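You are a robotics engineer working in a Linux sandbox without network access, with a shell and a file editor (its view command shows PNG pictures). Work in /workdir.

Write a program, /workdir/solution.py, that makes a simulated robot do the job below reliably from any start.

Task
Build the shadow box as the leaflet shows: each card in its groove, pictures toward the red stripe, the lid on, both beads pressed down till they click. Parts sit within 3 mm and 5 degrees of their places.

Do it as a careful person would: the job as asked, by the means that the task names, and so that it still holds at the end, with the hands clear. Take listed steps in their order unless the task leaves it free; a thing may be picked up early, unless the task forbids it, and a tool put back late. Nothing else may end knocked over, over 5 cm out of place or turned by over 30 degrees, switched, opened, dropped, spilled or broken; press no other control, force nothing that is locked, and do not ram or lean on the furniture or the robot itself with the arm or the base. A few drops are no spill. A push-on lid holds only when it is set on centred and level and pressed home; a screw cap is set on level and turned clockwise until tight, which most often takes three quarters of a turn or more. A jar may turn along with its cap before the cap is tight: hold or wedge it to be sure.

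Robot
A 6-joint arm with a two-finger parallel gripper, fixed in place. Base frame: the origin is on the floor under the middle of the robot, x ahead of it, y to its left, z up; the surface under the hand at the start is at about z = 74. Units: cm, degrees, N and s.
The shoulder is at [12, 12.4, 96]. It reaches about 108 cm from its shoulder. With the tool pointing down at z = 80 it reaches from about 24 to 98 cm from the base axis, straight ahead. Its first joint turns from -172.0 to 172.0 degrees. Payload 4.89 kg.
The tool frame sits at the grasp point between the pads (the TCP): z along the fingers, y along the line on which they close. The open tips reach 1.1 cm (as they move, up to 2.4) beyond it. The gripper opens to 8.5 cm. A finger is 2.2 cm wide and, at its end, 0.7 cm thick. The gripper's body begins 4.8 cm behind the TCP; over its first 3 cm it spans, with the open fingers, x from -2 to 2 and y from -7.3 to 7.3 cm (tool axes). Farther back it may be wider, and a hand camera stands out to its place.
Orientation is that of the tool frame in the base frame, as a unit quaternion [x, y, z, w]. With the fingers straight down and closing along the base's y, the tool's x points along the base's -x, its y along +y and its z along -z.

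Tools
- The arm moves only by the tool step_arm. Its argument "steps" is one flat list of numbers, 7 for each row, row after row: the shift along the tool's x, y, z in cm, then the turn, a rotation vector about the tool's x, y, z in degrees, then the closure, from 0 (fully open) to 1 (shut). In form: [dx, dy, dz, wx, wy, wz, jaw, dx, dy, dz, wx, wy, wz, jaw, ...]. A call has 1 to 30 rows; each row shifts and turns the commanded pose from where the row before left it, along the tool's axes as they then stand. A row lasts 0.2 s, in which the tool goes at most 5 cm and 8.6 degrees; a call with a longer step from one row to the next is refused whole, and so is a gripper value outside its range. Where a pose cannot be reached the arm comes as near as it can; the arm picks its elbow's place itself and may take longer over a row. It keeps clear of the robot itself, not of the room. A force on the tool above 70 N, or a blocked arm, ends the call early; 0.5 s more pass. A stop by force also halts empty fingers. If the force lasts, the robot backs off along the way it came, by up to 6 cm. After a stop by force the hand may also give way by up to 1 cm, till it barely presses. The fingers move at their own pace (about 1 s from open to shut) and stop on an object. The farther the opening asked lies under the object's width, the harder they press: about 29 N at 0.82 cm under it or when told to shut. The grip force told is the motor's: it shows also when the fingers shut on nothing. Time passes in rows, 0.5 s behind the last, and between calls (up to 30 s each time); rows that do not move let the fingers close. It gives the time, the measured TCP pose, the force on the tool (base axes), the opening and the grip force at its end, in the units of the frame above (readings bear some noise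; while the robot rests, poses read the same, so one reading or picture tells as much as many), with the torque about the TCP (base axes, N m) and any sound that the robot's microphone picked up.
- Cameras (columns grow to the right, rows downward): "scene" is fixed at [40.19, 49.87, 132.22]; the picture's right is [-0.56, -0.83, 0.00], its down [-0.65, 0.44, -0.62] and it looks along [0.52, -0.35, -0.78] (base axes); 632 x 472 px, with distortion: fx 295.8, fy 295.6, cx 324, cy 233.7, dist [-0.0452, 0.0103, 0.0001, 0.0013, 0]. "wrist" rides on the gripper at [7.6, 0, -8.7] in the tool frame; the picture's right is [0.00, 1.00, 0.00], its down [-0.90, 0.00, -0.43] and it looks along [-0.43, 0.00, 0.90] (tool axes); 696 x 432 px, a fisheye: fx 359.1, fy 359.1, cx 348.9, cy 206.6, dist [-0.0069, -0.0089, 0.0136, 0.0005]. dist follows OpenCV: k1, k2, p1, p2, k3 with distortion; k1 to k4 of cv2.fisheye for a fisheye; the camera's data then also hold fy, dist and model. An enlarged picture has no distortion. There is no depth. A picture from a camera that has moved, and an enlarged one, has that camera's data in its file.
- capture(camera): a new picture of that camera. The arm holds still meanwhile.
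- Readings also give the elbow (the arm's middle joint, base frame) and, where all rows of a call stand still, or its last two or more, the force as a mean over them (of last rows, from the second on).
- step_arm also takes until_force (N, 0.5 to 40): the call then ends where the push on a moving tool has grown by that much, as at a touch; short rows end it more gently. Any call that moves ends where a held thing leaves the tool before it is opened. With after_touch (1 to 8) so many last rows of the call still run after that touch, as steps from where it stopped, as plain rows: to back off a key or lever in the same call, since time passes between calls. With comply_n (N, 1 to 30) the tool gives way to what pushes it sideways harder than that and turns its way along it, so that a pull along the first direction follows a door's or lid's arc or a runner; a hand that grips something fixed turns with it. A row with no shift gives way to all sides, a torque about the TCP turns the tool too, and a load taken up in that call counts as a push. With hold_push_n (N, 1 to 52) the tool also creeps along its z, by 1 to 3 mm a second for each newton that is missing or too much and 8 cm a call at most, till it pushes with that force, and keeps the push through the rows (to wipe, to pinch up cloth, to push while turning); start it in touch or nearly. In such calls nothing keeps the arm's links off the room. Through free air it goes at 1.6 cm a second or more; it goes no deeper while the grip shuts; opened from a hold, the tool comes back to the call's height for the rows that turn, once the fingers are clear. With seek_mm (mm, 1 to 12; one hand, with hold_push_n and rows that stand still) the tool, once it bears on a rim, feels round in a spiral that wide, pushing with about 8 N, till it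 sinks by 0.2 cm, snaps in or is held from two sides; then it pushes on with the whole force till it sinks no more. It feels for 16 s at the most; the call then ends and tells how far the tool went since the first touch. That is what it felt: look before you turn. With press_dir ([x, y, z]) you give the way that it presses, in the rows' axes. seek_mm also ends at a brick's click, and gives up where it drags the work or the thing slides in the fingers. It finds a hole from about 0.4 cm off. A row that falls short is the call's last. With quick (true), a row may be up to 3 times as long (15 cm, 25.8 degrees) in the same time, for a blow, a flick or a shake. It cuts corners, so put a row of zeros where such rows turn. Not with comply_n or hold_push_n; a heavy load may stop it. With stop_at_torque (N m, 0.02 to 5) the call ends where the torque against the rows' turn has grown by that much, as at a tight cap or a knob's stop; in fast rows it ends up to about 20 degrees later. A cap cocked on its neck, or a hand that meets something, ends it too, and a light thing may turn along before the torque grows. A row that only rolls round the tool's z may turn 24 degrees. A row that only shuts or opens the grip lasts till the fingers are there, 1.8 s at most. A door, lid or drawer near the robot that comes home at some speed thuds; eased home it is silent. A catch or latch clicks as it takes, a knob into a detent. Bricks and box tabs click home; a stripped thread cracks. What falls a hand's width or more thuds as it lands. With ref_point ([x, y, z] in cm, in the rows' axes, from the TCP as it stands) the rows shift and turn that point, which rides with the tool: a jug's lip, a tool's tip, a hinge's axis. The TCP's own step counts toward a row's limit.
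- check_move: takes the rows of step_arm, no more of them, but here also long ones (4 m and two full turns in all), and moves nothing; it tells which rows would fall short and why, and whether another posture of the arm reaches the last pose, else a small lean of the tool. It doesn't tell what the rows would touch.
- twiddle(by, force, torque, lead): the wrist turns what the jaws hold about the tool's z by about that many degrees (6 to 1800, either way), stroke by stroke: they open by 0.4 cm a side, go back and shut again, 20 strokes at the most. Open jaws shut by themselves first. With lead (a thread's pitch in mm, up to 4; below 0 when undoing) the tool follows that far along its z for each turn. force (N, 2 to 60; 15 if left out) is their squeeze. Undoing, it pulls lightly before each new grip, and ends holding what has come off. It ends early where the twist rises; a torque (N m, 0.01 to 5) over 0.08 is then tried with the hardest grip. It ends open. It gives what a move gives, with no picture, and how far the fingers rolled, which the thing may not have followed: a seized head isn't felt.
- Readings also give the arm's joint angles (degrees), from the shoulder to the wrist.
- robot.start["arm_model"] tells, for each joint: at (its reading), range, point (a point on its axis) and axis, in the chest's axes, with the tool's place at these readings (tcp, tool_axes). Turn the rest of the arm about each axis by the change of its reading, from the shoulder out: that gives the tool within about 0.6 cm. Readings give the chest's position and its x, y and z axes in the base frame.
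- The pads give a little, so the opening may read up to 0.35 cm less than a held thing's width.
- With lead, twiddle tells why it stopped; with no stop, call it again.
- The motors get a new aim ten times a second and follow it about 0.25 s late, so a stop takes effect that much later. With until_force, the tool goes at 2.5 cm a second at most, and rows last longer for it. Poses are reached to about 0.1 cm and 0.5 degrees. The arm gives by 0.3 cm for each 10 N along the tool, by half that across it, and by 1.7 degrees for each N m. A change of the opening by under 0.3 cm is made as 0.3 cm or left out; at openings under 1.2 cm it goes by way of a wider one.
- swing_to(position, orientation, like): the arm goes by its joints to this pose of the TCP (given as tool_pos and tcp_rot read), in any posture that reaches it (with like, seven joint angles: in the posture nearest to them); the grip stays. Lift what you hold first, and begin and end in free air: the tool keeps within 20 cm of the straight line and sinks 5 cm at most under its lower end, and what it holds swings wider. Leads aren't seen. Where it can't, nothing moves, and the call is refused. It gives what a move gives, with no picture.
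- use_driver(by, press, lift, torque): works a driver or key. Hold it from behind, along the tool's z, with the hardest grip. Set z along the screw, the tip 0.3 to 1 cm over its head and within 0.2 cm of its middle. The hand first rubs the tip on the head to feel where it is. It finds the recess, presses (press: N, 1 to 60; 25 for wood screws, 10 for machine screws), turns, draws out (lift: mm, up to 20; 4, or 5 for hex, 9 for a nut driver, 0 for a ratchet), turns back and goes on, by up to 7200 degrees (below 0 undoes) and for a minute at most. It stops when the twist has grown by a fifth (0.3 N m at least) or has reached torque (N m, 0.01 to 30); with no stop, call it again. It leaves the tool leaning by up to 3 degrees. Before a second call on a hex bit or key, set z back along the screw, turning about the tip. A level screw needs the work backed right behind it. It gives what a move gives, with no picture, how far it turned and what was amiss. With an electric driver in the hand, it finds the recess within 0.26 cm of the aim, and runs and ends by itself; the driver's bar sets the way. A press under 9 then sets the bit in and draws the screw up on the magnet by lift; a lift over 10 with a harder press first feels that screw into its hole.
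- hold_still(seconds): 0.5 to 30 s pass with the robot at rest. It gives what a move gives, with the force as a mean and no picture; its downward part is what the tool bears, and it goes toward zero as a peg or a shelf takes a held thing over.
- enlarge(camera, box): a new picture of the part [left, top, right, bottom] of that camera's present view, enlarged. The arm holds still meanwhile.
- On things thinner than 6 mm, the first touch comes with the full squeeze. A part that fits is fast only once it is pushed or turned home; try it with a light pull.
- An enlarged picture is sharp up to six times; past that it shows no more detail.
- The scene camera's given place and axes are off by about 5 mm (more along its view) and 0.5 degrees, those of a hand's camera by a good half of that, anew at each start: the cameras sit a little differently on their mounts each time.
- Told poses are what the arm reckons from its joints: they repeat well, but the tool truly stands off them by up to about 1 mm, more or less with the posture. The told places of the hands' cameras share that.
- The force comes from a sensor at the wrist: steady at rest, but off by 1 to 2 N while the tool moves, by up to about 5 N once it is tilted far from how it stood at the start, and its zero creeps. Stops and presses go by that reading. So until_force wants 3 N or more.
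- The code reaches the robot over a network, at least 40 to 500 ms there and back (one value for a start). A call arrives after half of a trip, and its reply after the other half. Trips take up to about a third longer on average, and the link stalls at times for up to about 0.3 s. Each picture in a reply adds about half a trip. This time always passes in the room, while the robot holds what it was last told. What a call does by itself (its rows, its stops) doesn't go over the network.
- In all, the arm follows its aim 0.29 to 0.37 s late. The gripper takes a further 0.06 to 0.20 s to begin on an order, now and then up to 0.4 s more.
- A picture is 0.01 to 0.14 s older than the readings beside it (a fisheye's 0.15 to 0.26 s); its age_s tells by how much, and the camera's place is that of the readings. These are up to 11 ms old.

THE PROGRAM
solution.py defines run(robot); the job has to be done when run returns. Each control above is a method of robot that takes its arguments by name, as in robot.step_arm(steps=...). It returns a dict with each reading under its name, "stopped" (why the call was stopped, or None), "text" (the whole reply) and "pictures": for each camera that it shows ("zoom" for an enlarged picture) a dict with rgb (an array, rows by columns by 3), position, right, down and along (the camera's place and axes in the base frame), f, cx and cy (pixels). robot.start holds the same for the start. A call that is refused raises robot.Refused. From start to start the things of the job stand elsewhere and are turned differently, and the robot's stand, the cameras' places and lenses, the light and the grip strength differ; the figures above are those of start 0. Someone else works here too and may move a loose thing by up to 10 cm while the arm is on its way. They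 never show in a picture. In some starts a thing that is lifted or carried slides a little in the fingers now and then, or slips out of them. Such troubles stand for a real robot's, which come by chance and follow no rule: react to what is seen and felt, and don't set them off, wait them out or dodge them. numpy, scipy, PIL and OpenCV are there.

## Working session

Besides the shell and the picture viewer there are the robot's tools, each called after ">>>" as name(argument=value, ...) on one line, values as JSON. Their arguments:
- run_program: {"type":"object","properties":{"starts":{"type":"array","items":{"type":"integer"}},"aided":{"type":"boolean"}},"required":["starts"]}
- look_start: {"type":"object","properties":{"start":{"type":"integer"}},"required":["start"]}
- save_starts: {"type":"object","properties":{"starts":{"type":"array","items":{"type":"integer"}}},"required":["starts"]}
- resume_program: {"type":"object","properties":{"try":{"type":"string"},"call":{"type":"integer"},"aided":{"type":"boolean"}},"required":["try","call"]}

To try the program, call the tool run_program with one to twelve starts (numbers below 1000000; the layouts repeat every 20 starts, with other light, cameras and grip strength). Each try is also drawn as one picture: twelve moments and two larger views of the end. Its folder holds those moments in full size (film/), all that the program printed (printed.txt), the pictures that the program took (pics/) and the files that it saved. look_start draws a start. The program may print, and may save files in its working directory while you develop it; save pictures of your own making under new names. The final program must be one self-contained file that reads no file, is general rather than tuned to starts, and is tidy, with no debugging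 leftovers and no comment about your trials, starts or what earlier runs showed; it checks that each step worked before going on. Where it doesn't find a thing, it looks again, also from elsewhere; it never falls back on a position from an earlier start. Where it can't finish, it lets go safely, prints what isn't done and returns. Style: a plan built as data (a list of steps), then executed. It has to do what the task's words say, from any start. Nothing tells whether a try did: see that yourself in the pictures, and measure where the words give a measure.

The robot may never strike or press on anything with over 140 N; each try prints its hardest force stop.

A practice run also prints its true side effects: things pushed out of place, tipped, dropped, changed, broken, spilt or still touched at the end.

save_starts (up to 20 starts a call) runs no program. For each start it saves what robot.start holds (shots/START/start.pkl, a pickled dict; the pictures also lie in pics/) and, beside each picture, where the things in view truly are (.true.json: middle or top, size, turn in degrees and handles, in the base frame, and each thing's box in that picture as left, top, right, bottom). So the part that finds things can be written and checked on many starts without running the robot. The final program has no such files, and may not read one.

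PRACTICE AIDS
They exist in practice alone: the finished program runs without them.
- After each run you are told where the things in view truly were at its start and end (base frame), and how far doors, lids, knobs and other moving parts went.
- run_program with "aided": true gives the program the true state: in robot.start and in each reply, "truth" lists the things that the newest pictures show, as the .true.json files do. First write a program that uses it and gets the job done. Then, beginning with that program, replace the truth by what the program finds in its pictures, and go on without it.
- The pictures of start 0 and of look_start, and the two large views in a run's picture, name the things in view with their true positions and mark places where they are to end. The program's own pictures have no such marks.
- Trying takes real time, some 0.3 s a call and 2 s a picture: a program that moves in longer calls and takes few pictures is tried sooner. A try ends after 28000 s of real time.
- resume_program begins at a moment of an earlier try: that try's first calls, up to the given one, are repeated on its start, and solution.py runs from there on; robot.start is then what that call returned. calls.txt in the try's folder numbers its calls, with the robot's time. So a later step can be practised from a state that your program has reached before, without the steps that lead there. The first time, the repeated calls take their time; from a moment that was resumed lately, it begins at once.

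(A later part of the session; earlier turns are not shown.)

```bash
cd /workdir && cat src/30_vision.py
```

```text
# ---------------------------------------------------------------- pictures

class View:
    """A picture and its camera. `lens` corrects what is told: shift, turn and focal length in percent."""

    def __init__(self, picture, opening=None, lens=np.zeros(7)):
        self.picture, self.lens = picture, lens
        self.told = framed([picture[k] for k in ("right", "down", "along")], picture["position"])
        self.fingers = [] if opening is None else finger_solids(opening)
        self.log = cv2.GaussianBlur(np.log(picture["rgb"].astype(np.float32) + 20), (0, 0), 0.8)
        self.size = np.array(self.log.shape[1::-1])

    @property
    def pose(self):
        return self.told @ nudge(self.lens)

    @property
    def eye(self):
        return self.pose[:3, 3]

    @property
    def tool(self):
        return self.told @ inv(MOUNT)

    def scale(self, point):
        """Pixels to a cm at this point."""
        return self.picture["f"] / norm(point - self.eye, axis=-1)

    def pixels(self, points, lens=None):
        """Where points of the base frame show in the picture."""
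        lens, p = self.lens if lens is None else lens, self.picture
        x, y, z = np.moveaxis(carry(inv(self.told @ nudge(lens)), points), -1, 0)
        z = np.maximum(z, 1e-3)
        a, b, d = x / z, y / z, p.get("dist")
        r2 = a * a + b * b + 1e-12
        if d is not None and p["model"] == "fisheye":
            t = np.arctan(np.sqrt(r2))
            k = t * np.polyval([*d[3::-1], 1], t * t) / np.sqrt(r2)
            a, b = a * k, b * k
        elif d is not None:
            k = np.polyval([d[4], d[1], d[0], 1], np.minimum(r2, 3))
            a, b = (a * k + 2 * d[2] * a * b + d[3] * (r2 + 2 * a * a),
                    b * k + 2 * d[3] * a * b + d[2] * (r2 + 2 * b * b))
        gain = 1 + lens[6] / 100
        return np.stack([p["cx"] + gain * p["f"] * a, p["cy"] + gain * p.get("fy", p["f"]) * b], -1)

    def rays(self, uv):
        """The directions in which places of an enlarged picture lie."""
        p = self.picture
        flat = (np.asarray(uv) - (p["cx"], p["cy"])) / (p["f"] * (1 + self.lens[6] / 100))
        return unit(np.insert(flat, 2, 1, axis=-1)) @ self.pose[:3, :3].T

    def sees(self, points, solids=()):
        """Which points lie in the picture, behind neither the fingers nor the solids."""
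        uv = self.pixels(points)
        seen = np.all((uv > 3) & (uv < self.size - 4), axis=1)
        cover = moved_solids(self.tool, self.fingers) + list(solids)
        seen[seen] = first_hit(self.eye, points[seen] - self.eye, cover) > 1
        return seen

    def sample(self, uv):
        """The logarithm of the colour at a two-dimensional array of pixel places."""
        return cv2.remap(self.log, uv.astype(np.float32), None, cv2.INTER_LINEAR, borderMode=cv2.BORDER_REPLICATE)

    @cached_property
    def grain(self):
        """For each pixel the doubled angle of the edge there, as a vector that is near 1 long at a clear edge."""
        gx, gy = (cv2.Sobel(self.log, cv2.CV_32F, i, 1 - i, scale=1 / 8) for i in (1, 0))
        xx, yy, xy = (gx * gx).sum(2), (gy * gy).sum(2), (gx * gy).sum(2)
        return np.dstack([yy - xx, -2 * xy]) / (xx + yy + 0.03 ** 2)[..., None]

    def agreement(self, a, b, blur):
        """How well edges of the picture run from points a toward points b close by, within `blur` cm."""
        uv = self.pixels(a)
        x, y = np.moveaxis(unit(self.pixels(b) - uv), -1, 0)
        grain = cv2.GaussianBlur(self.grain, (0, 0), blur * np.median(self.scale(a[:, 0])))
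        column, row = np.moveaxis(np.clip(np.round(uv), -1, self.size).astype(int), -1, 0)
        grain = np.pad(grain, ((0, 1), (0, 1), (0, 0)))[row, column]
        return grain[..., 0] * (x * x - y * y) + grain[..., 1] * 2 * x * y

    def edges_near(self, points, tangents, radius):
        """For each point of an edge: the picture's edge beside it, its normal, and whether there is one."""
        uv = self.pixels(points)
        along = self.pixels(points + 0.01 * tangents) - uv
        end_on = norm(along, axis=1) < 0.002 * self.scale(points)
        along = unit(along)
        normal = along[:, ::-1] * (-1, 1)
        offsets = np.arange(-radius - 1, radius + 1.01, 0.5)
        line = uv[:, None] + offsets[:, None] * normal[:, None]
        profile = np.mean([self.sample(line + t * along[:, None]) for t in (-3, -1.5, 0, 1.5, 3)], axis=0)
        slope = norm(profile[:, 2:] - profile[:, :-2], axis=2)
        before, here, after = slope[:, :-2], slope[:, 1:-1], slope[:, 2:]
        peaks, offsets = np.where((here > before) & (here >= after), here, 0), offsets[2:-2]
        weight = np.minimum(peaks, 0.15) * np.exp(-(offsets / radius) ** 2)
        best = np.arange(len(uv)), weight.argmax(1)
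        fine = 0.25 * (before[best] - after[best]) / np.minimum(before[best] - 2 * here[best] + after[best], -1e-6)
        return uv + (offsets[best[1]] + fine)[:, None] * normal, normal, (peaks[best] > 0.035) & ~end_on


def solve(residuals, x, spread, steps):
    """Gauss-Newton steps that let outliers count little; x is drawn to zero by its `spread`."""
    for _ in range(steps):
        r = residuals(x)
        J = np.stack([(residuals(x + d) - r) / 1e-3 for d in 1e-3 * np.eye(len(x))], 1)
        weight, pull = 0.1 / (1 + r * r), 1 / np.square(spread)
        x = x - np.linalg.solve(J.T @ (J * weight[:, None]) + np.diag(pull), J.T @ (r * weight) + pull * x)
    return x


def fit_edges(views, shape, pose_of, x, spread, radii, cover=(), lens_of=lambda x, i: None):
    """Lays a shape on the edges of pictures. Its pose, and the lens of view i, are functions of x.

    Returns x and the support: the share of the shape's visible points that have an edge right at them.
    """
    def gaps(x):
        return np.concatenate([((views[i].pixels(carry(pose_of(x), points), lens_of(x, i)) - uv) * normal).sum(1)
                               for i, points, uv, normal in matches])

    for radius in radii:
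        T, matches, visible = pose_of(x), [], 0.0
        for i, view in enumerate(views):
            view.lens = view.lens if lens_of(x, i) is None else lens_of(x, i)
            edges = shape.outline(view, T)
            seen = view.sees(carry(T, edges.points), moved_solids(T, edges.solids) + list(cover))
            visible += seen.sum() + 0.03 * len(seen)
            if seen.any():
                points, tangents = edges.points[seen], edges.tangents[seen] @ T[:3, :3].T
                uv, normal, found = view.edges_near(carry(T, points), tangents, radius)
                matches.append((i, points[found], uv[found], normal[found]))
        if sum(len(points) for _, points, _, _ in matches) < 6:
            return x, 0.0
        x = solve(lambda x: gaps(x) * 4 / radius, x, spread, 3)
    return x, np.sum(np.abs(gaps(x)) < 1.2) / visible


def fit_pose(views, shape, guess, spread, radii, cover=()):
    """The pose of a shape near a guess, and its support."""
    x, support = fit_edges(views, shape, lambda x: guess @ nudge(x), np.zeros(6), spread, radii, cover)
    return guess @ nudge(x), support


def scores(view, points, tangents, poses, blur):
    """For each pose of these edge points, how well the view bears it out."""
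    return view.agreement(carry_all(poses, points), carry_all(poses, points + 0.01 * tangents), blur).mean(1)


def search_pose(views, shape, guess, spread, blur, cover=(), tries=2000):
    """Tries many poses round a guess, then ever closer round the best, and fits the winner."""
    random, best = np.random.default_rng(0), guess[None]
    for scale in 0.6 ** np.arange(5 + int(max(spread[:3]))):
        poses = np.repeat(best, tries // len(best), axis=0) @ nudges(random.normal(size=(tries, 6)) * spread * scale)
        score = np.zeros(tries)
        for view in views:
            edges = shape.outline(view, best[0])
            seen = view.sees(carry(best[0], edges.points), moved_solids(best[0], edges.solids) + list(cover))
            i = random.permutation(np.flatnonzero(seen))[:150]
            score += len(i) and len(i) * scores(view, edges.points[i], edges.tangents[i], poses, blur * scale)
        best = poses[np.argsort(-score)[:40]]
    return fit_pose(views, shape, best[0], spread, (5, 3, 2), cover)


def calibrate(views, case, cover):
    """The correction of the hand's camera and the case's pose on which views of it agree, and the support."""
    def case_of(x):
        return case @ nudge([*x[7:10], 0, 0, x[10]])

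    def gaps(x):
        return np.concatenate([view.pixels(carry(case_of(x), points), x[:7]) - uv for view, uv in places]).ravel() / 10

    points, spread = CASE.points[::10], [0.3] * 6 + [0.6] + [1] * 4
    singly = [search_pose([view], CASE, case, [0.5, 0.5, 0.4, 0.3, 0.3, 0.7], 0.3, cover) for view in views]
    places = [(view, view.pixels(carry(pose, points))) for view, (pose, _) in zip(views, singly)]
    x, support = fit_edges(views, CASE, case_of, solve(gaps, np.zeros(11), spread, 6), spread, (5, 3, 2), cover,
                           lens_of=lambda x, i: x[:7])
    return x[:7], case_of(x), support


def match_flat(view, area, reach, cell, headings, feature, patches):
    """Searches the plane of the pose `area`, within `reach` (x, y) of it, for a pattern of rectangles.

    A patch is (x0, x1, y0, y1, weight); the weighted means of the feature are summed. Returns pose and score.
    """
    margin = np.abs(np.array(patches)[:, :4]).max() + cell
    half = int((np.hypot(*reach) + margin) / cell)
    n, pad = 2 * half + 1, int(margin / cell)
    grid = np.dstack([*np.meshgrid(*[np.arange(-half, half + 1) * cell] * 2, indexing="ij"), np.zeros((n, n))])
    points = carry(area, grid)
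    seen = view.sees(points.reshape(-1, 3)).reshape(n, n)
    if not seen.any():
        return area, 0.0
    values = feature(view.sample(view.pixels(points)))
    values = np.where(seen, values - np.median(values[seen]), 0).astype(np.float32)
    inner, best = grid[pad:n - pad, pad:n - pad], (area, -np.inf)
    for heading in headings:
        sums = cv2.integral(cv2.warpAffine(values, cv2.getRotationMatrix2D((half, half), -heading, 1), (n, n)))
        score = 0
        for *bounds, weight in patches:
            i0, i1, j0, j1 = np.round(np.array(bounds) / cell + 0.5).astype(int) + pad
            window = [[sums[i:i + n - 2 * pad, j:j + n - 2 * pad] for j in (j0, j1)] for i in (i0, i1)]
            score += weight * (window[1][1] - window[1][0] - window[0][1] + window[0][0]) / ((i1 - i0) * (j1 - j0))
        score[np.any(np.abs(carry(spin("z", heading), inner)[..., :2]) > reach, axis=2)] = -np.inf
        at = np.unravel_index(score.argmax(), score.shape)
        if score[at] > best[1]:
            best = area @ spin("z", heading) @ shift(*inner[at]), score[at]
    return best


def redness(log):
    return log[..., 0] - log[..., 1]


def find_board(view):
    """The rough pose of the light board on the table, its back away from the robot, and the support."""
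    x0, x1, y0, y1 = BOARD
    wide = (x1 - x0) / 2
    patches = [(-wide, wide, y0, y1, 1), (-wide - 3, -wide, y0, y1, -0.35), (wide, wide + 3, y0, y1, -0.35),
               (-wide, wide, y0 - 3, y0, -0.15), (-wide, wide, y1, y1 + 3, -0.15)]

    def wood(log):
        return np.minimum(redness(log), np.percentile(redness(view.log), 80)) + 0.15 * log[..., 1].clip(4.5, 5.3)

    area = shift(45, 0, TABLE_Z + BOARD_THICKNESS)
    pose, _ = match_flat(view, area, (50, 85), 1.0, np.arange(-90, 90, 2), wood, patches)
    if pose[:2, 0] @ pose[:2, 3] < 0:
        pose = pose @ spin("z", 180)
    return fit_pose([view], BARE_BOARD, pose @ shift(wide - x1), [3, 3, 0.01, 0.01, 0.01, 3], (8, 5, 3, 2))


def find_leaflet(view, kit):
    """The pose of the white leaflet behind the board, and the support."""
    w = LEAFLET_HALF
    patches = [(0, 3, -w, w, 1), (-2, 0, -w, w, -0.5), (0, 3, -w - 5, -w - 1, -0.25), (0, 3, w + 1, w + 5, -0.25)]
    area = kit @ shift(BOARD[1] + 9, 0, -BOARD_THICKNESS)
    pose, _ = match_flat(view, area, (8, 20), 0.5, np.arange(-20, 21, 2), lambda log: log[..., 0], patches)
    return search_pose([view], LEAFLET, pose, [0.5, 1, 0.01, 0.01, 0.01, 1.5], 0.5)


def straight_edges(view):
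    """The rays to both ends of the long straight edges in an enlarged picture."""
    layers = [np.clip((view.log[..., c] - 3) * 97, 0, 255).astype(np.uint8) for c in (0, 2)]
    found = [cv2.createLineSegmentDetector().detect(layer)[0] for layer in layers]
    rays = view.rays(np.vstack([np.zeros((0, 1, 4))] + [f for f in found if f is not None]).reshape(-1, 2, 2))
    return rays[norm(rays[:, 0] - rays[:, 1], axis=1) > 0.05]


def edges_in_space(views, known):
    """The end points of straight edges on which the views agree, and which lie on none of the known solids."""
    found = [np.zeros((0, 2, 3))]
    for (first, a), (second, b) in permutations(zip(views, map(straight_edges, views)), 2):
        planes = unit(np.cross(b[:, 0], b[:, 1]))
        ranges = (planes @ (second.eye - first.eye)) / (a @ planes.T + 1e-9)
        ends = (first.eye + ranges[..., None] * a[:, :, None]).transpose(0, 2, 1, 3)
        toward = unit(ends.mean(2) - second.eye)
        fits = np.all((ends[..., 2] > TABLE_Z - 0.3) & (ends[..., 2] < TABLE_Z + 26), axis=2)
        fits &= norm(toward - unit(b.sum(1)), axis=2) < 0.5 * norm(b[:, 0] - b[:, 1], axis=1)
        found.append(ends[fits & (norm(ends[:, :, 0] - ends[:, :, 1], axis=2) < 18)])
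    ends = np.vstack(found)
    points = np.linspace(ends[:, 0], ends[:, 1], 9, axis=1)
    free = np.median(distance_to(known, points), axis=1) > 0.2
    ends, points = ends[free], points[free]
    if not len(ends):
        return ends
    agreed = sum(view.agreement(points[:, :-1], points[:, 1:], 0.1).mean(1) for view in views) / len(views)
    return ends[np.argsort(-agreed * norm(ends[:, 0] - ends[:, 1], axis=1) ** 0.3)[:200]]


def find_plate(views, shape, half, ground, known, looks_right):
    """A flat thing of this half size in any pose that keeps out of the known solids, and the support."""
    poses = []
    for ends, (along, across) in product(edges_in_space(views, known), (half, half[::-1])):
        for a, b in (ends, ends[::-1]):
            x = unit(b - a)
            y = unit(np.cross((0.01, 0.02, 1), x))
            rolls = nudges(np.outer(np.arange(0, 360, 6), (0, 0, 0, 1, 0, 0)))
            middle = shift(along, across) @ spin("z", 0 if along == half[0] else 90)
            poses.append(framed([x, y, np.cross(x, y)], a) @ rolls @ middle)
    if not poses:
        return None, 0.0
    poses = np.vstack(poses)
    poses[poses[:, 2, 2] < 0] @= spin("x", 180)
    rim = Shape.of([block(-half[0], half[0], -half[1], half[1], 0, 1e-3)], 1.5)
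    poses = poses[distance_to(ground, carry_all(poses, rim.points[:4])).min(1) > -0.6]
    score = sum(scores(view, rim.points[4:], rim.tangents[4:], poses, 0.25) for view in views)
    tried, best = [], (None, 0.0)
    for pose in poses[np.argsort(-score)[:1500]]:
        gaps = distance_to(known, carry(pose, rim.points))
        new = not any(near(pose, other @ flip, 0.7, 5) for other in tried for flip in FLIPS)
        guess = pose @ shift(z=-shape.points[:, 2].max())
        if new and gaps.min() > -0.7 and np.median(gaps) > 0.15 and looks_right(guess):
            tried.append(pose)
            fit = search_pose(views, shape, guess, [0.3, 0.3, 0.3, 2, 2, 2], 0.25, ground + known)
            best = max(best, fit, key=lambda fit: fit[1] * looks_right(fit[0]))
            if len(tried) == 6:
                break
    return best


def mark_score(views, name, pose, cover):
    """How well the lines of this card's window or print show at the pose."""
    marks, total = CARD_MARKS[name], [0.0] * 10
    for view in views:
        points = carry(pose, marks.points)
        seen = view.sees(points, moved_solids(pose, marks.solids) + cover)
        if seen.any() and abs(unit(view.eye - pose[:3, 3]) @ pose[:3, 2]) > 0.3:
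            ahead = carry(pose, marks.points + 0.01 * marks.tangents)
            total += view.agreement(points[seen, None], ahead[seen, None], 0.08).ravel().tolist()
    return np.mean(total)


def border_colours(view, pose, half, cover):
    """The tints and shades along the border of a flat thing, and how much this view of it counts (0 to 1)."""
    x, y = np.subtract(half, 0.45)
    border = carry(pose, Shape.of([block(-x, x, -y, y, 0, 1e-3)], 0.6).points)
    seen, facing = view.sees(border, cover), abs(unit(view.eye - pose[:3, 3]) @ pose[:3, 2])
    log = view.sample(view.pixels(border)[None])[0][seen]
    weight = facing * seen.mean() * (facing > 0.25 and seen.sum() > 20)
    return (log - log[:, 1:2])[:, ::2], log[:, 1] - np.median(view.log[::8, ::8, 1]), weight


def lid_score(views, pose, cover):
    """The share of a lid's border that is dark brown."""
    looks = [border_colours(view, pose @ shift(z=LID_THICKNESS), CASE_HALF, cover) for view in views]
    shares = [weight * np.mean((norm(tints - LID_TINT, axis=1) < 0.15) & (shades < -0.15))
              for tints, shades, weight in looks if weight]
    return sum(shares) / (sum(look[2] for look in looks) + 0.1)


def face_score(views, name, pose, cover):
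    """From -1 to 1: how well the colours agree with this card at the pose. A back is like a plain cream face."""
    votes = []
    for view in views:
        tints, _, weight = border_colours(view, pose, CARD_HALF, cover)
        if weight:
            shown = min(CARD_TINTS, key=lambda other: norm(np.median(tints, axis=0) - CARD_TINTS[other]))
            if "cream" in shown and np.median(norm(np.diff(tints, axis=0), axis=1)) < 0.05:
                shown = "back"
            expected = name if (view.eye - pose[:3, 3]) @ pose[:3, 2] > 0 else "back"
            votes.append(weight if shown == expected else -weight)
    return sum(votes) / (np.abs(votes).sum() + 0.1)


def fit_held_card(view, guess):
    """The pose of a card in the fingers, or None. It shows as a strip whose sides give its plane.

    Two corners end the strip, and the nearest one may show as a change of shade.
    """
    pose, support = fit_pose([view], CARD, guess, [1e-3, 1e-3, 0.05, 0.4, 0.4, 1e-3], (3, 3, 2))
    corners = np.array([*product((-1, 1), (-1, 1), [0])]) * (*CARD_HALF, 0)
    corners = corners[np.argsort(norm(carry(pose, corners) - view.eye, axis=1))[:3]]
    uv, scale, found = view.pixels(carry(pose, corners)), view.scale(carry(pose, corners)), []
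    for i, outward in enumerate(unit(uv - uv[[1, 0, 0]])):
        offsets = np.arange(-1.1 * scale[i], 1.1 * scale[i], 0.25)
        across = np.outer(np.linspace(-0.04, 0.04, 5) * scale[i], outward[::-1] * (-1, 1))
        profile = view.sample(uv[i] + offsets[:, None, None] * outward + across).mean(1)
        steps = norm(profile[12:] - profile[:-12], axis=1)
        first = np.argmax(steps > (max(0.4 * steps.max(), 0.07) if i else 0.9 * steps.max()))
        at = first + steps[first:first + 12].argmax()
        if steps[at] > (0.07 if i else 0.05):
            found.append((i, uv[i] + offsets[at + 6] * outward, outward / scale[i]))
    if support < 0.2 or not any(i for i, _, _ in found):
        return None
    grip = shift(*carry(view.tool, (0, 0, TIP - 1))) @ framed(pose[:3, :3].T, np.zeros(3))

    def slid(x):
        return grip @ nudge([x[0], x[1], 0, 0, 0, x[2]]) @ inv(grip) @ pose

    def gaps(x):
        return np.array([(view.pixels(carry(slid(x), corners[i])) - place) @ outward for i, place, outward in found])

    return slid(least_squares(lambda x: np.r_[gaps(x) / 0.04, x / (0.6, 0.2, 0.7)], np.zeros(3)).x)


def spot_beads(view, solids):
    """The rough places of round red things of a bead's size that rest on the solids."""
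    red, places = (redness(view.log) > 0.72).astype(np.uint8), []
    for outline in cv2.findContours(red, cv2.RETR_EXTERNAL, cv2.CHAIN_APPROX_NONE)[0]:
        middle, radius = cv2.minEnclosingCircle(outline)
        if len(outline) > 25 and cv2.contourArea(cv2.convexHull(outline)) > 1.8 * radius ** 2:
            ray = view.rays([middle])
            place = view.eye + ray[0] * (min(first_hit(view.eye, ray, solids)[0], 200) - BEAD_RADIUS / abs(ray[0, 2]))
            if 0.75 < radius / view.scale(place) / BEAD_RADIUS < 1.7:
                places.append(place)
    return places


def crossing(eyes, points):
    """Where the lines of sight from the eyes through the points come closest together."""
    rays = unit(np.subtract(points, eyes))
    across = np.eye(3) - rays[:, :, None] * rays[:, None]
    return np.linalg.solve(across.sum(0), np.einsum("nij,nj->i", across, eyes))


def hole_vote(view, pose):
    """Above zero where a dark hole shows just as this pose of the bead has it, below where it fails to."""
    if unit(pose[:3, 3] - view.eye) @ pose[:3, 2] < 0.3:
        return 0.0
    rings = np.array([ring(0, 0, BEAD_PROFILE[0][0], radius)[:, 0] for radius in (0.2, 0.6)])
    inside, around = view.sample(view.pixels(carry(pose, rings)))[..., 0]
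    return np.clip(around - inside, 0, 0.4).mean() - 0.12


def fit_bead(views, place):
    """The pose of a bead near a place, in whichever way it rests, and the support."""
    lens, spread, fits = views[0].lens, [0.3, 0.3, 0.3, 15, 15, 1] + [0.06] * 2 * len(views), []
    for guess in (shift(*place) @ rest for rest in BEAD_RESTS):
        x, support = fit_edges(views, BEAD, lambda x: guess @ nudge(x), np.zeros(len(spread)), spread, (14, 9, 6, 4, 3),
                               lens_of=lambda x, i: lens + np.pad(x[6 + 2 * i:8 + 2 * i], (0, 5)))
        fits.append((guess @ nudge(x), support, sum(hole_vote(view, guess @ nudge(x)) for view in views)))
    return max(fits, key=lambda fit: fit[1] + 0.5 * fit[2])[:2]
```

```bash
cd /workdir && cat src/50_arm.py src/55_bench.py
```

```text
# ---------------------------------------------------------------- the arm

class Chain:
    """The arm's joints, to tell beforehand whether and in which posture a path can be followed."""

    def __init__(self, start):
        model = start["arm_model"]
        chest = framed(start["chest axes"], start["chest position"])
        self.used = np.flatnonzero(np.any(model["axis"], axis=1))
        self.rest, self.limits = np.array(model["at"])[self.used], np.array(model["range"])[self.used]
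        self.points = carry(chest, np.array(model["point"])[self.used])
        self.axes = np.array(model["axis"])[self.used] @ chest[:3, :3].T
        self.tool = chest @ framed(model["tool_axes"], model["tcp"])

    def posture(self, joints):
        """The tool's pose, and a point and the direction of each joint's axis."""
        T, points, axes = np.eye(4), [], []
        for point, axis, turn in zip(self.points, self.axes, joints - self.rest):
            points.append(carry(T, point))
            axes.append(T[:3, :3] @ axis)
            T = T @ nudge([*point, *axis * turn]) @ shift(*-point)
        return T @ self.tool, np.array(points), np.array(axes)

    def reach(self, target, joints):
        """The joint angles for a pose near the given ones, or None."""
        for _ in range(8):
            T, points, axes = self.posture(joints)
            error = (step_between(T, target).reshape(2, 3) @ T[:3, :3].T).ravel()
            J = np.vstack([np.radians(np.cross(axes, T[:3, 3] - points)).T, axes.T])
            if np.abs(error).max() < 0.05:
                inside = np.all((joints > self.limits[:, 0] + 4) & (joints < self.limits[:, 1] - 4))
                return joints if inside and np.linalg.svd(J, compute_uv=False)[-1] > 0.06 else None
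            joints = joints + np.linalg.solve(J.T @ J + 1e-3 * np.eye(6), J.T @ error)
        return None

    def follow(self, path, joints):
        """The joint angles along a path, or None where it leaves the reach or whips a joint round."""
        postures = []
        for target in path:
            before, joints = joints, self.reach(target, joints)
            if joints is None or np.abs(joints - before).max() > 25:
                return None
            postures.append(joints)
        return postures

    def wrist_points(self, joints):
        """Points along the forearm and the wrist."""
        points = self.posture(joints)[1][2:]
        return np.concatenate([np.linspace(a, b, 5) for a, b in zip(points, points[1:])])


def line(A, B, stride, turn=7.5):
    """Poses from A (left out) to B on a straight line. The hand twists the way that spares its last joint."""
    def split(T):
        arm = np.degrees(np.arctan2(T[1, 3], T[0, 3]) - np.arcsin(SHOULDER_OFFSET / max(np.hypot(*T[:2, 3]), 20)))
        twist = np.degrees(np.arctan2(T[1, 0] + T[0, 1], T[0, 0] - T[1, 1]))
        return np.r_[T[:3, 3], arm + (twist - arm) % 360, step_between(pointing_down(twist), T)[3:]]

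    a, b = split(A), split(B)
    if norm(step_between(A, B)[3:]) < 20:
        b[3] = a[3] + (b[3] - a[3] + 180) % 360 - 180
    n = int(max(norm((b - a)[:3]) / stride, norm((b - a)[3:]) / turn)) + 1
    return [shift(*v[:3]) @ pointing_down(v[3]) @ nudge([0, 0, 0, *v[4:]]) for v in np.linspace(a, b, n + 1)[1:]]


def route(A, B, height):
    """The three legs of a way from A to B: straight up to the height, across, and straight down."""
    corners = [A] + [shift(z=max(0, height - T[2, 3])) @ T for T in (A, B)] + [B]
    return [[] if np.allclose(P, Q) else line(P, Q, stride) for P, Q, stride in zip(corners, corners[1:], (2, 3, 2))]


class Arm:
    """Moves the tool through poses, works the fingers and takes the pictures."""

    def __init__(self, robot):
        self.robot, self.reading, self.chain = robot, robot.start, Chain(robot.start)
        self.jaw, self.lens, self.offset = 0.0, np.zeros(7), np.zeros(3)

    @property
    def pose(self):
        axes = Rotation.from_quat(self.reading["tcp_rot"]).as_matrix().T
        return framed(axes, self.reading["tool_pos"] + self.offset)

    @property
    def joints(self):
        return np.array(self.reading["joint angles"])[self.chain.used]

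    @property
    def opening(self):
        return self.reading["gripper_width"]

    @property
    def force(self):
        return np.array(self.reading.get("mean force", self.reading["force"]))

    def follow(self, path, **options):
        """Runs through the poses. Returns whether something in the way stopped the hand."""
        poses = [self.pose] + list(path)
        rows = [[*step_between(A, B), self.jaw] for A, B in zip(poses, poses[1:])]
        for i in range(0, len(rows), 30):
            self.reading = self.robot.step_arm(steps=np.ravel(rows[i:i + 30]).tolist(), **options)
            if "left the tool" in (self.reading["stopped"] or ""):
                raise Trouble("it slipped out of the fingers")
            if self.reading["stopped"]:
                return True
        return False

    def slide(self, target, stride=1.5, force=None):
        """Goes straight to a pose, or until it meets the force. Returns whether it did."""
        return self.follow(line(self.pose, target, stride), **({"until_force": force} if force else {}))

    def rise(self, by, stride=1.5, force=None):
        return self.slide(shift(z=by) @ self.pose, stride, force)

    def lower(self, by, stride, force):
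        return self.rise(-by, stride, force)

    def settle(self, target, point):
        """Brings the tool to a pose, and then a point of it (tool's frame) exactly to its place."""
        self.slide(target, 1.0)
        for _ in range(3):
            error = carry(target, point) - carry(self.pose, point)
            if norm(error) < 0.025:
                break
            self.slide(shift(*error) @ self.pose)

    def press_till_click(self):
        """Presses down ever harder, up to 35 N, and eases off again. Returns whether it clicked."""
        for _ in range(8):
            self.rise(-0.25, 0.1)
            clicked = "snap" in self.reading["text"]
            if clicked or self.force[2] > 35:
                break
        self.rise(0.025 * max(self.force[2], 0), 0.2)
        return clicked

    def open_to(self, opening):
        self.jaw = float(np.clip(1 - opening / FULL_OPENING, 0, 1))
        self.reading = self.robot.step_arm(steps=[0, 0, 0, 0, 0, 0, self.jaw] * 3)

    def look(self, points=None, margin=0.0):
        """A picture of the hand's camera; with points, an enlarged one that takes them in with a margin."""
        self.reading = self.robot.hold_still(seconds=0.5)
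        if points is None:
            picture = self.robot.capture(camera="wrist")["pictures"]["wrist"]
        else:
            whole = View(self.robot.start["pictures"]["wrist"], lens=self.lens)
            whole.told = self.pose @ MOUNT
            uv = whole.pixels(points)
            half = min(np.ptp(uv, axis=0).max() / 2 + 10 + margin * whole.scale(points[0]), whole.size.min() / 2)
            middle = np.clip((uv.min(0) + uv.max(0)) / 2, half, whole.size - half)
            box = [int(v) for v in (*middle - half, *middle + half)]
            picture = self.robot.enlarge(camera="wrist", box=box)["pictures"]["zoom"]
        view = View(picture, self.opening, self.lens)
        self.offset = view.tool[:3, 3] - self.reading["tool_pos"]
        return view

    def look_from_room(self):
        return View(self.robot.capture(camera="scene")["pictures"]["scene"])


# ---------------------------------------------------------------- the place of work

class Part:
    """A loose thing and where it was seen last."""

    def __init__(self, shape, name=None):
        self.shape, self.name, self.pose, self.sure, self.done = shape, name, None, False, False

    def points(self, pose=None):
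        return carry(self.pose if pose is None else pose, self.shape.points)


# A way to take a part, in the part's frame: the tool's pose as the fingers shut, where its approach starts,
# its pose once the part has settled in the grip, and (in the base frame) poses that the part may be put down in.
Grasp = namedtuple("Grasp", "pose before hold goals")


def viewpoint(target, heading, lean, distance):
    """The tool's pose from which the hand's camera sees the target well clear of the fingers."""
    sight = np.add(CAMERA_PLACE, distance * np.array([-0.26, 0, 0.965]))
    return shift(*target) @ pointing_down(heading, lean) @ shift(*-sight)


class Bench:
    """Knows where things are, and moves the hand between them."""

    def __init__(self, robot):
        self.arm, self.kit = Arm(robot), np.eye(4)
        self.parts = {name: Part(CARD, name) for name in CARD_LINES}
        self.parts.update({"lid": Part(LID), "first bead": Part(BEAD), "second bead": Part(BEAD),
                           "leaflet": Part(LEAFLET), "case": Part(ROUGH_CASE)})
        self.case = self.parts["case"]
        self.held, self.in_hand, self.failed = None, None, []

    def loose(self, *left_out):
        """The solids of the loose things."""
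        parts = [part for part in self.parts.values() if part.pose is not None and part not in left_out]
        poses = [self.arm.pose @ self.in_hand if part is self.held else part.pose for part in parts]
        return [solid for part, pose in zip(parts, poses) for solid in moved_solids(pose, part.shape.solids)]

    def things(self, *left_out):
        return moved_solids(self.kit, FITTINGS) + self.loose(*left_out)

    def ground(self):
        return moved_solids(self.kit, GROUND)

    def room(self, poses, opening, *left_out, load=()):
        """For each pose of the tool, how far the hand and its load stay from everything else."""
        balls = np.vstack([hand_balls(round(opening, 1)), np.insert(np.reshape(load, (-1, 3)), 3, 0.2, axis=1)])
        points = carry_all(np.reshape(poses, (-1, 4, 4)), balls[:, :3])
        return (distance_to(self.ground() + self.things(self.held, *left_out), points) - balls[:, 3]).min(1)

    def way(self, start, joints, target, opening, *left_out, load=()):
        """A free path that the arm can follow and the joint angles at its end, or None."""
        if any(near(target, pose, 0.5, 4) for pose in self.failed):
            return None
        ends = min(self.room([start, target], opening, *left_out).min() - 0.1, 0.3)
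        for height in (0, 10, 15, 19, 23, 27, 32, 38, 44):
            up, across, down = route(start, target, self.kit[2, 3] + height)
            if self.room(across + [(up or [start])[-1]], opening, *left_out, load=load).min() < 0.8:
                continue
            postures = self.arm.chain.follow(up + across + down, joints)
            if postures is None or self.room(up + down + [target], opening, *left_out).min() < ends:
                continue
            wrist = np.vstack([self.arm.chain.wrist_points(posture) for posture in [joints] + postures[::2]])
            if distance_to(self.ground() + self.things(), wrist).min() > 7:
                return up + across + down, ([joints] + postures)[-1]
        return None

    def try_to_go(self, target):
        """Travels to the pose if there is a free way. Returns whether there was."""
        arm = self.arm
        load = () if self.held is None else self.held.points(self.in_hand)[::4]
        way = self.way(arm.pose, arm.joints, target, arm.opening, load=load)
        if way and (arm.follow(way[0]) or not near(arm.pose, target, 1, 3)):
            self.failed.append(target)
            raise Trouble("the hand was stopped on its way")
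        return bool(way)

    def go(self, targets):
        """Travels to the first of the poses that there is a way to, and returns its number."""
        for i, target in enumerate(targets):
            if self.room(target, self.arm.opening)[0] > 0.1 and self.try_to_go(target):
                return i
        raise Trouble("the hand can't get there")

    def look_from(self, sides, count, points, distance, in_sight=0.0, margin=0.0):
        """Pictures of the points from the first so many sides (heading, lean) that the arm gets to."""
        views, middle = [], (points.min(0) + points.max(0)) / 2
        for heading, lean in sides:
            pose = viewpoint(middle, heading_of(self.kit) + heading, lean, distance)
            eye = carry(pose, CAMERA_PLACE)
            free = np.mean(first_hit(eye, points - eye, self.things()) > 0.9)
            if len(views) < count and free >= in_sight and self.room(pose, FULL_OPENING)[0] > 1.5 and self.try_to_go(pose):
                if self.arm.jaw:
                    self.arm.open_to(FULL_OPENING)
                views.append(self.arm.look(points, margin))
        return views

    def look_round(self, place):
        """Wide pictures of the surroundings of a place, from several sides."""
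        points = ring(*place[:2], self.kit[2, 3] + 3, 19)[:, 0]
        sides = [(180, 20), (125, 5), (235, 5), (180, -10), (90, 0), (270, 0), (150, 20), (210, 20), (90, -20), (270, -20)]
        return self.look_from(sides, 4, points, 46)

    def move_case(self, pose):
        """Notes where the case stands, with all that is fitted to it."""
        motion = pose @ inv(self.case.pose)
        for part in self.parts.values():
            if part.done or part is self.case:
                part.pose = motion @ part.pose

    def find_kit(self):
        """Finds the board from afar, then it and the case from close by, and tunes the hand's camera on the case."""
        arm = self.arm
        kit, support = find_board(arm.look_from_room())
        self.kit = self.case.pose = kit if support > 0.4 else shift(60, 0, TABLE_Z + BOARD_THICKNESS)
        arm.open_to(FULL_OPENING)
        for x, y in ((-12, 0), (-12, 25), (-12, -25), (-22, 0)):
            if self.try_to_go(self.kit @ shift(x, y, 38) @ pointing_down(180)):
                view = arm.look()
                kit, support = max((fit_pose([view], BARE_BOARD, guess, [3, 3, 0.3, 0.01, 0.01, 3], (20, 12, 8, 5, 3))
                                    for guess in (self.kit, find_board(view)[0])), key=lambda fit: fit[1])
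                if support > 0.45:
                    break
        else:
            raise Trouble("the board wasn't found")
        self.kit = self.case.pose = kit
        self.parts["leaflet"].pose, _ = find_leaflet(view, kit)
        self.fit_case([view], 0.5)
        sides = [(145, 25), (215, 25), (270, -5), (90, -5), (180, 10), (180, 30)]
        views = self.look_from(sides, 4, self.case.points(), 29)
        lens, case, support = calibrate(views, self.case.pose, self.loose(self.case))
        if len(views) < 3 or support < 0.45:
            raise Trouble("the views of the case don't agree")
        arm.lens = view.lens = lens
        self.case.pose, self.kit = case, shift(z=case[2, 3] - kit[2, 3]) @ kit
        self.fit_board([view])

    def fit_board(self, views):
        spread = [0.3, 0.3, 1e-3, 1e-3, 1e-3, 0.4]
        kit, support = fit_pose(views, BOARD_WITH_STANDS, self.kit, spread, (12, 8, 5, 3, 2), self.loose())
        if support > 0.35:
            self.kit = kit

    def fit_case(self, views, needed):
        """Measures anew just where the case stands, seeking it farther off if it has moved."""
        lid, cover = self.parts["lid"], self.loose(self.case, *[part for part in self.parts.values() if part.done])
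        shape, spread = CLOSED_CASE if lid.done else CASE, np.array([0.3, 0.3, 1e-3, 1e-3, 1e-3, 0.6])
        fits = [fit_pose(views, shape, self.case.pose, spread, (7, 5, 3, 2), cover)]
        for factor, blur, tries in ((2, 0.3, 2000), (16, 0.8, 20000)):
            if fits[-1][1] < needed:
                fits.append(search_pose(views, shape, self.case.pose, factor * spread, blur, cover, tries))
        pose, support = max(fits, key=lambda fit: fit[1])
        if support < 0.35:
            raise Trouble("the case isn't where it was")
        self.move_case(pose)

    def track_case(self):
        """Looks at the case from where the hand is. It must be close to where it was."""
        before = self.case.pose
        self.fit_case([self.arm.look(self.case.points())], 0.5)
        if not near(before, self.case.pose, 1, 4):
            raise Trouble("the case has been moved")

    def choose_grasp(self, part, opening, release, grasps):
        """The first of the grasps, with a goal of it, that the hand has room and reach for; else None."""
        arm, grasps = self.arm, list(grasps)
        for first in range(0, len(grasps), 60):
            batch = grasps[first:first + 60]
            for grasp, room in zip(batch, self.room([part.pose @ grasp.pose for grasp in batch], opening)):
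                approach = room > 0.03 and line(part.pose @ grasp.before, part.pose @ grasp.pose, 0.7)
                if not approach or self.room([part.pose @ grasp.before] + approach, opening).min() < 0.03:
                    continue
                goals = [goal for goal in grasp.goals if self.room(goal @ grasp.hold, release, part)[0] > 0]
                way = goals and self.way(arm.pose, arm.joints, part.pose @ grasp.before, arm.opening)
                postures = way and arm.chain.follow(approach, way[1])
                load = part.points(inv(grasp.hold))[::4]
                for goal in goals[:6] if postures else ():
                    if self.way(approach[-1], postures[-1], goal @ grasp.hold, release, part, load=load):
                        return grasp, goal
        return None

    def take(self, part, opening, grasp, widths, look_again, margin=0.0):
        """Goes to the part, measures it once more, grips it and lifts it a little."""
        arm = self.arm
        if arm.opening > opening + 0.3:
            arm.open_to(opening)
        self.go([part.pose @ grasp.before])
        arm.open_to(opening)
        pose, support = look_again(arm.look(part.points(), margin))
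        if support < 0.3 or norm(pose[:3, 3] - part.pose[:3, 3]) > 0.8:
            raise Trouble("it isn't where it was")
        part.pose = pose
        arm.settle(pose @ grasp.before, [0, 0, TIP])
        if arm.slide(pose @ grasp.pose, 0.4, force=4) and not near(arm.pose, pose @ grasp.pose, 0.3, 3):
            self.failed.append(pose @ grasp.before)
            arm.slide(pose @ grasp.before)
            raise Trouble("the fingers met something")
        arm.open_to(0)
        if not widths[0] < arm.opening < widths[1]:
            arm.open_to(opening)
            arm.slide(pose @ grasp.before)
            raise Trouble("the fingers missed it")
        self.held, self.in_hand = part, inv(grasp.hold)
        if arm.rise(2.5, 0.5, force=8):
            raise Trouble("it is caught")

    def measure_held(self, view, spread):
        """Tells from a picture how the held part sits in the fingers."""
        pose, support = search_pose([view], self.held.shape, self.held_pose(), spread, 0.15)
        if support < 0.3:
            raise Trouble("it has slid too far in the fingers")
        self.in_hand = inv(self.arm.pose) @ pose

    def hold_at(self, pose, point=(0, 0, 0)):
        """Brings the held part to a pose close by; the point of it most exactly."""
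        self.arm.settle(pose @ inv(self.in_hand), carry(self.in_hand, point))

    def held_pose(self):
        return self.arm.pose @ self.in_hand

    def height_over(self, goal):
        return (self.held_pose() - goal)[2, 3]

    def sink(self, goal, height, stride):
        """Lowers the held part to a height over the goal, also past a mere rub. Returns whether it met a stop."""
        for _ in range(4):
            before = self.height_over(goal)
            if not self.arm.lower(before - height, stride, 6):
                return False
            if self.height_over(goal) < 0.15 or self.height_over(goal) > before - 0.15:
                break
        return True

    def let_go(self, opening):
        """Opens the fingers and draws them back."""
        self.held.pose, self.held = self.held_pose(), None
        self.arm.open_to(opening)
        self.arm.slide(self.arm.pose @ shift(z=-3), 0.7)

    def set_down(self, goal, opening):
        """Carries the held part over the goal, lowers it till it rests and lets go."""
        self.go([shift(z=2.5) @ goal @ inv(self.in_hand)])
        self.hold_at(shift(z=2.5) @ goal)
        self.arm.lower(3.3, 0.15, 3)
        self.let_go(opening)

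    def free_hand(self):
        """After a trouble: puts back what is still held, or notes where it was lost."""
        part = self.held
        if part and self.arm.opening > 0.1:
            self.set_down(part.pose, self.arm.opening + 0.8)
        elif part:
            part.pose, self.held = self.held_pose(), None
            self.arm.rise(3)
```

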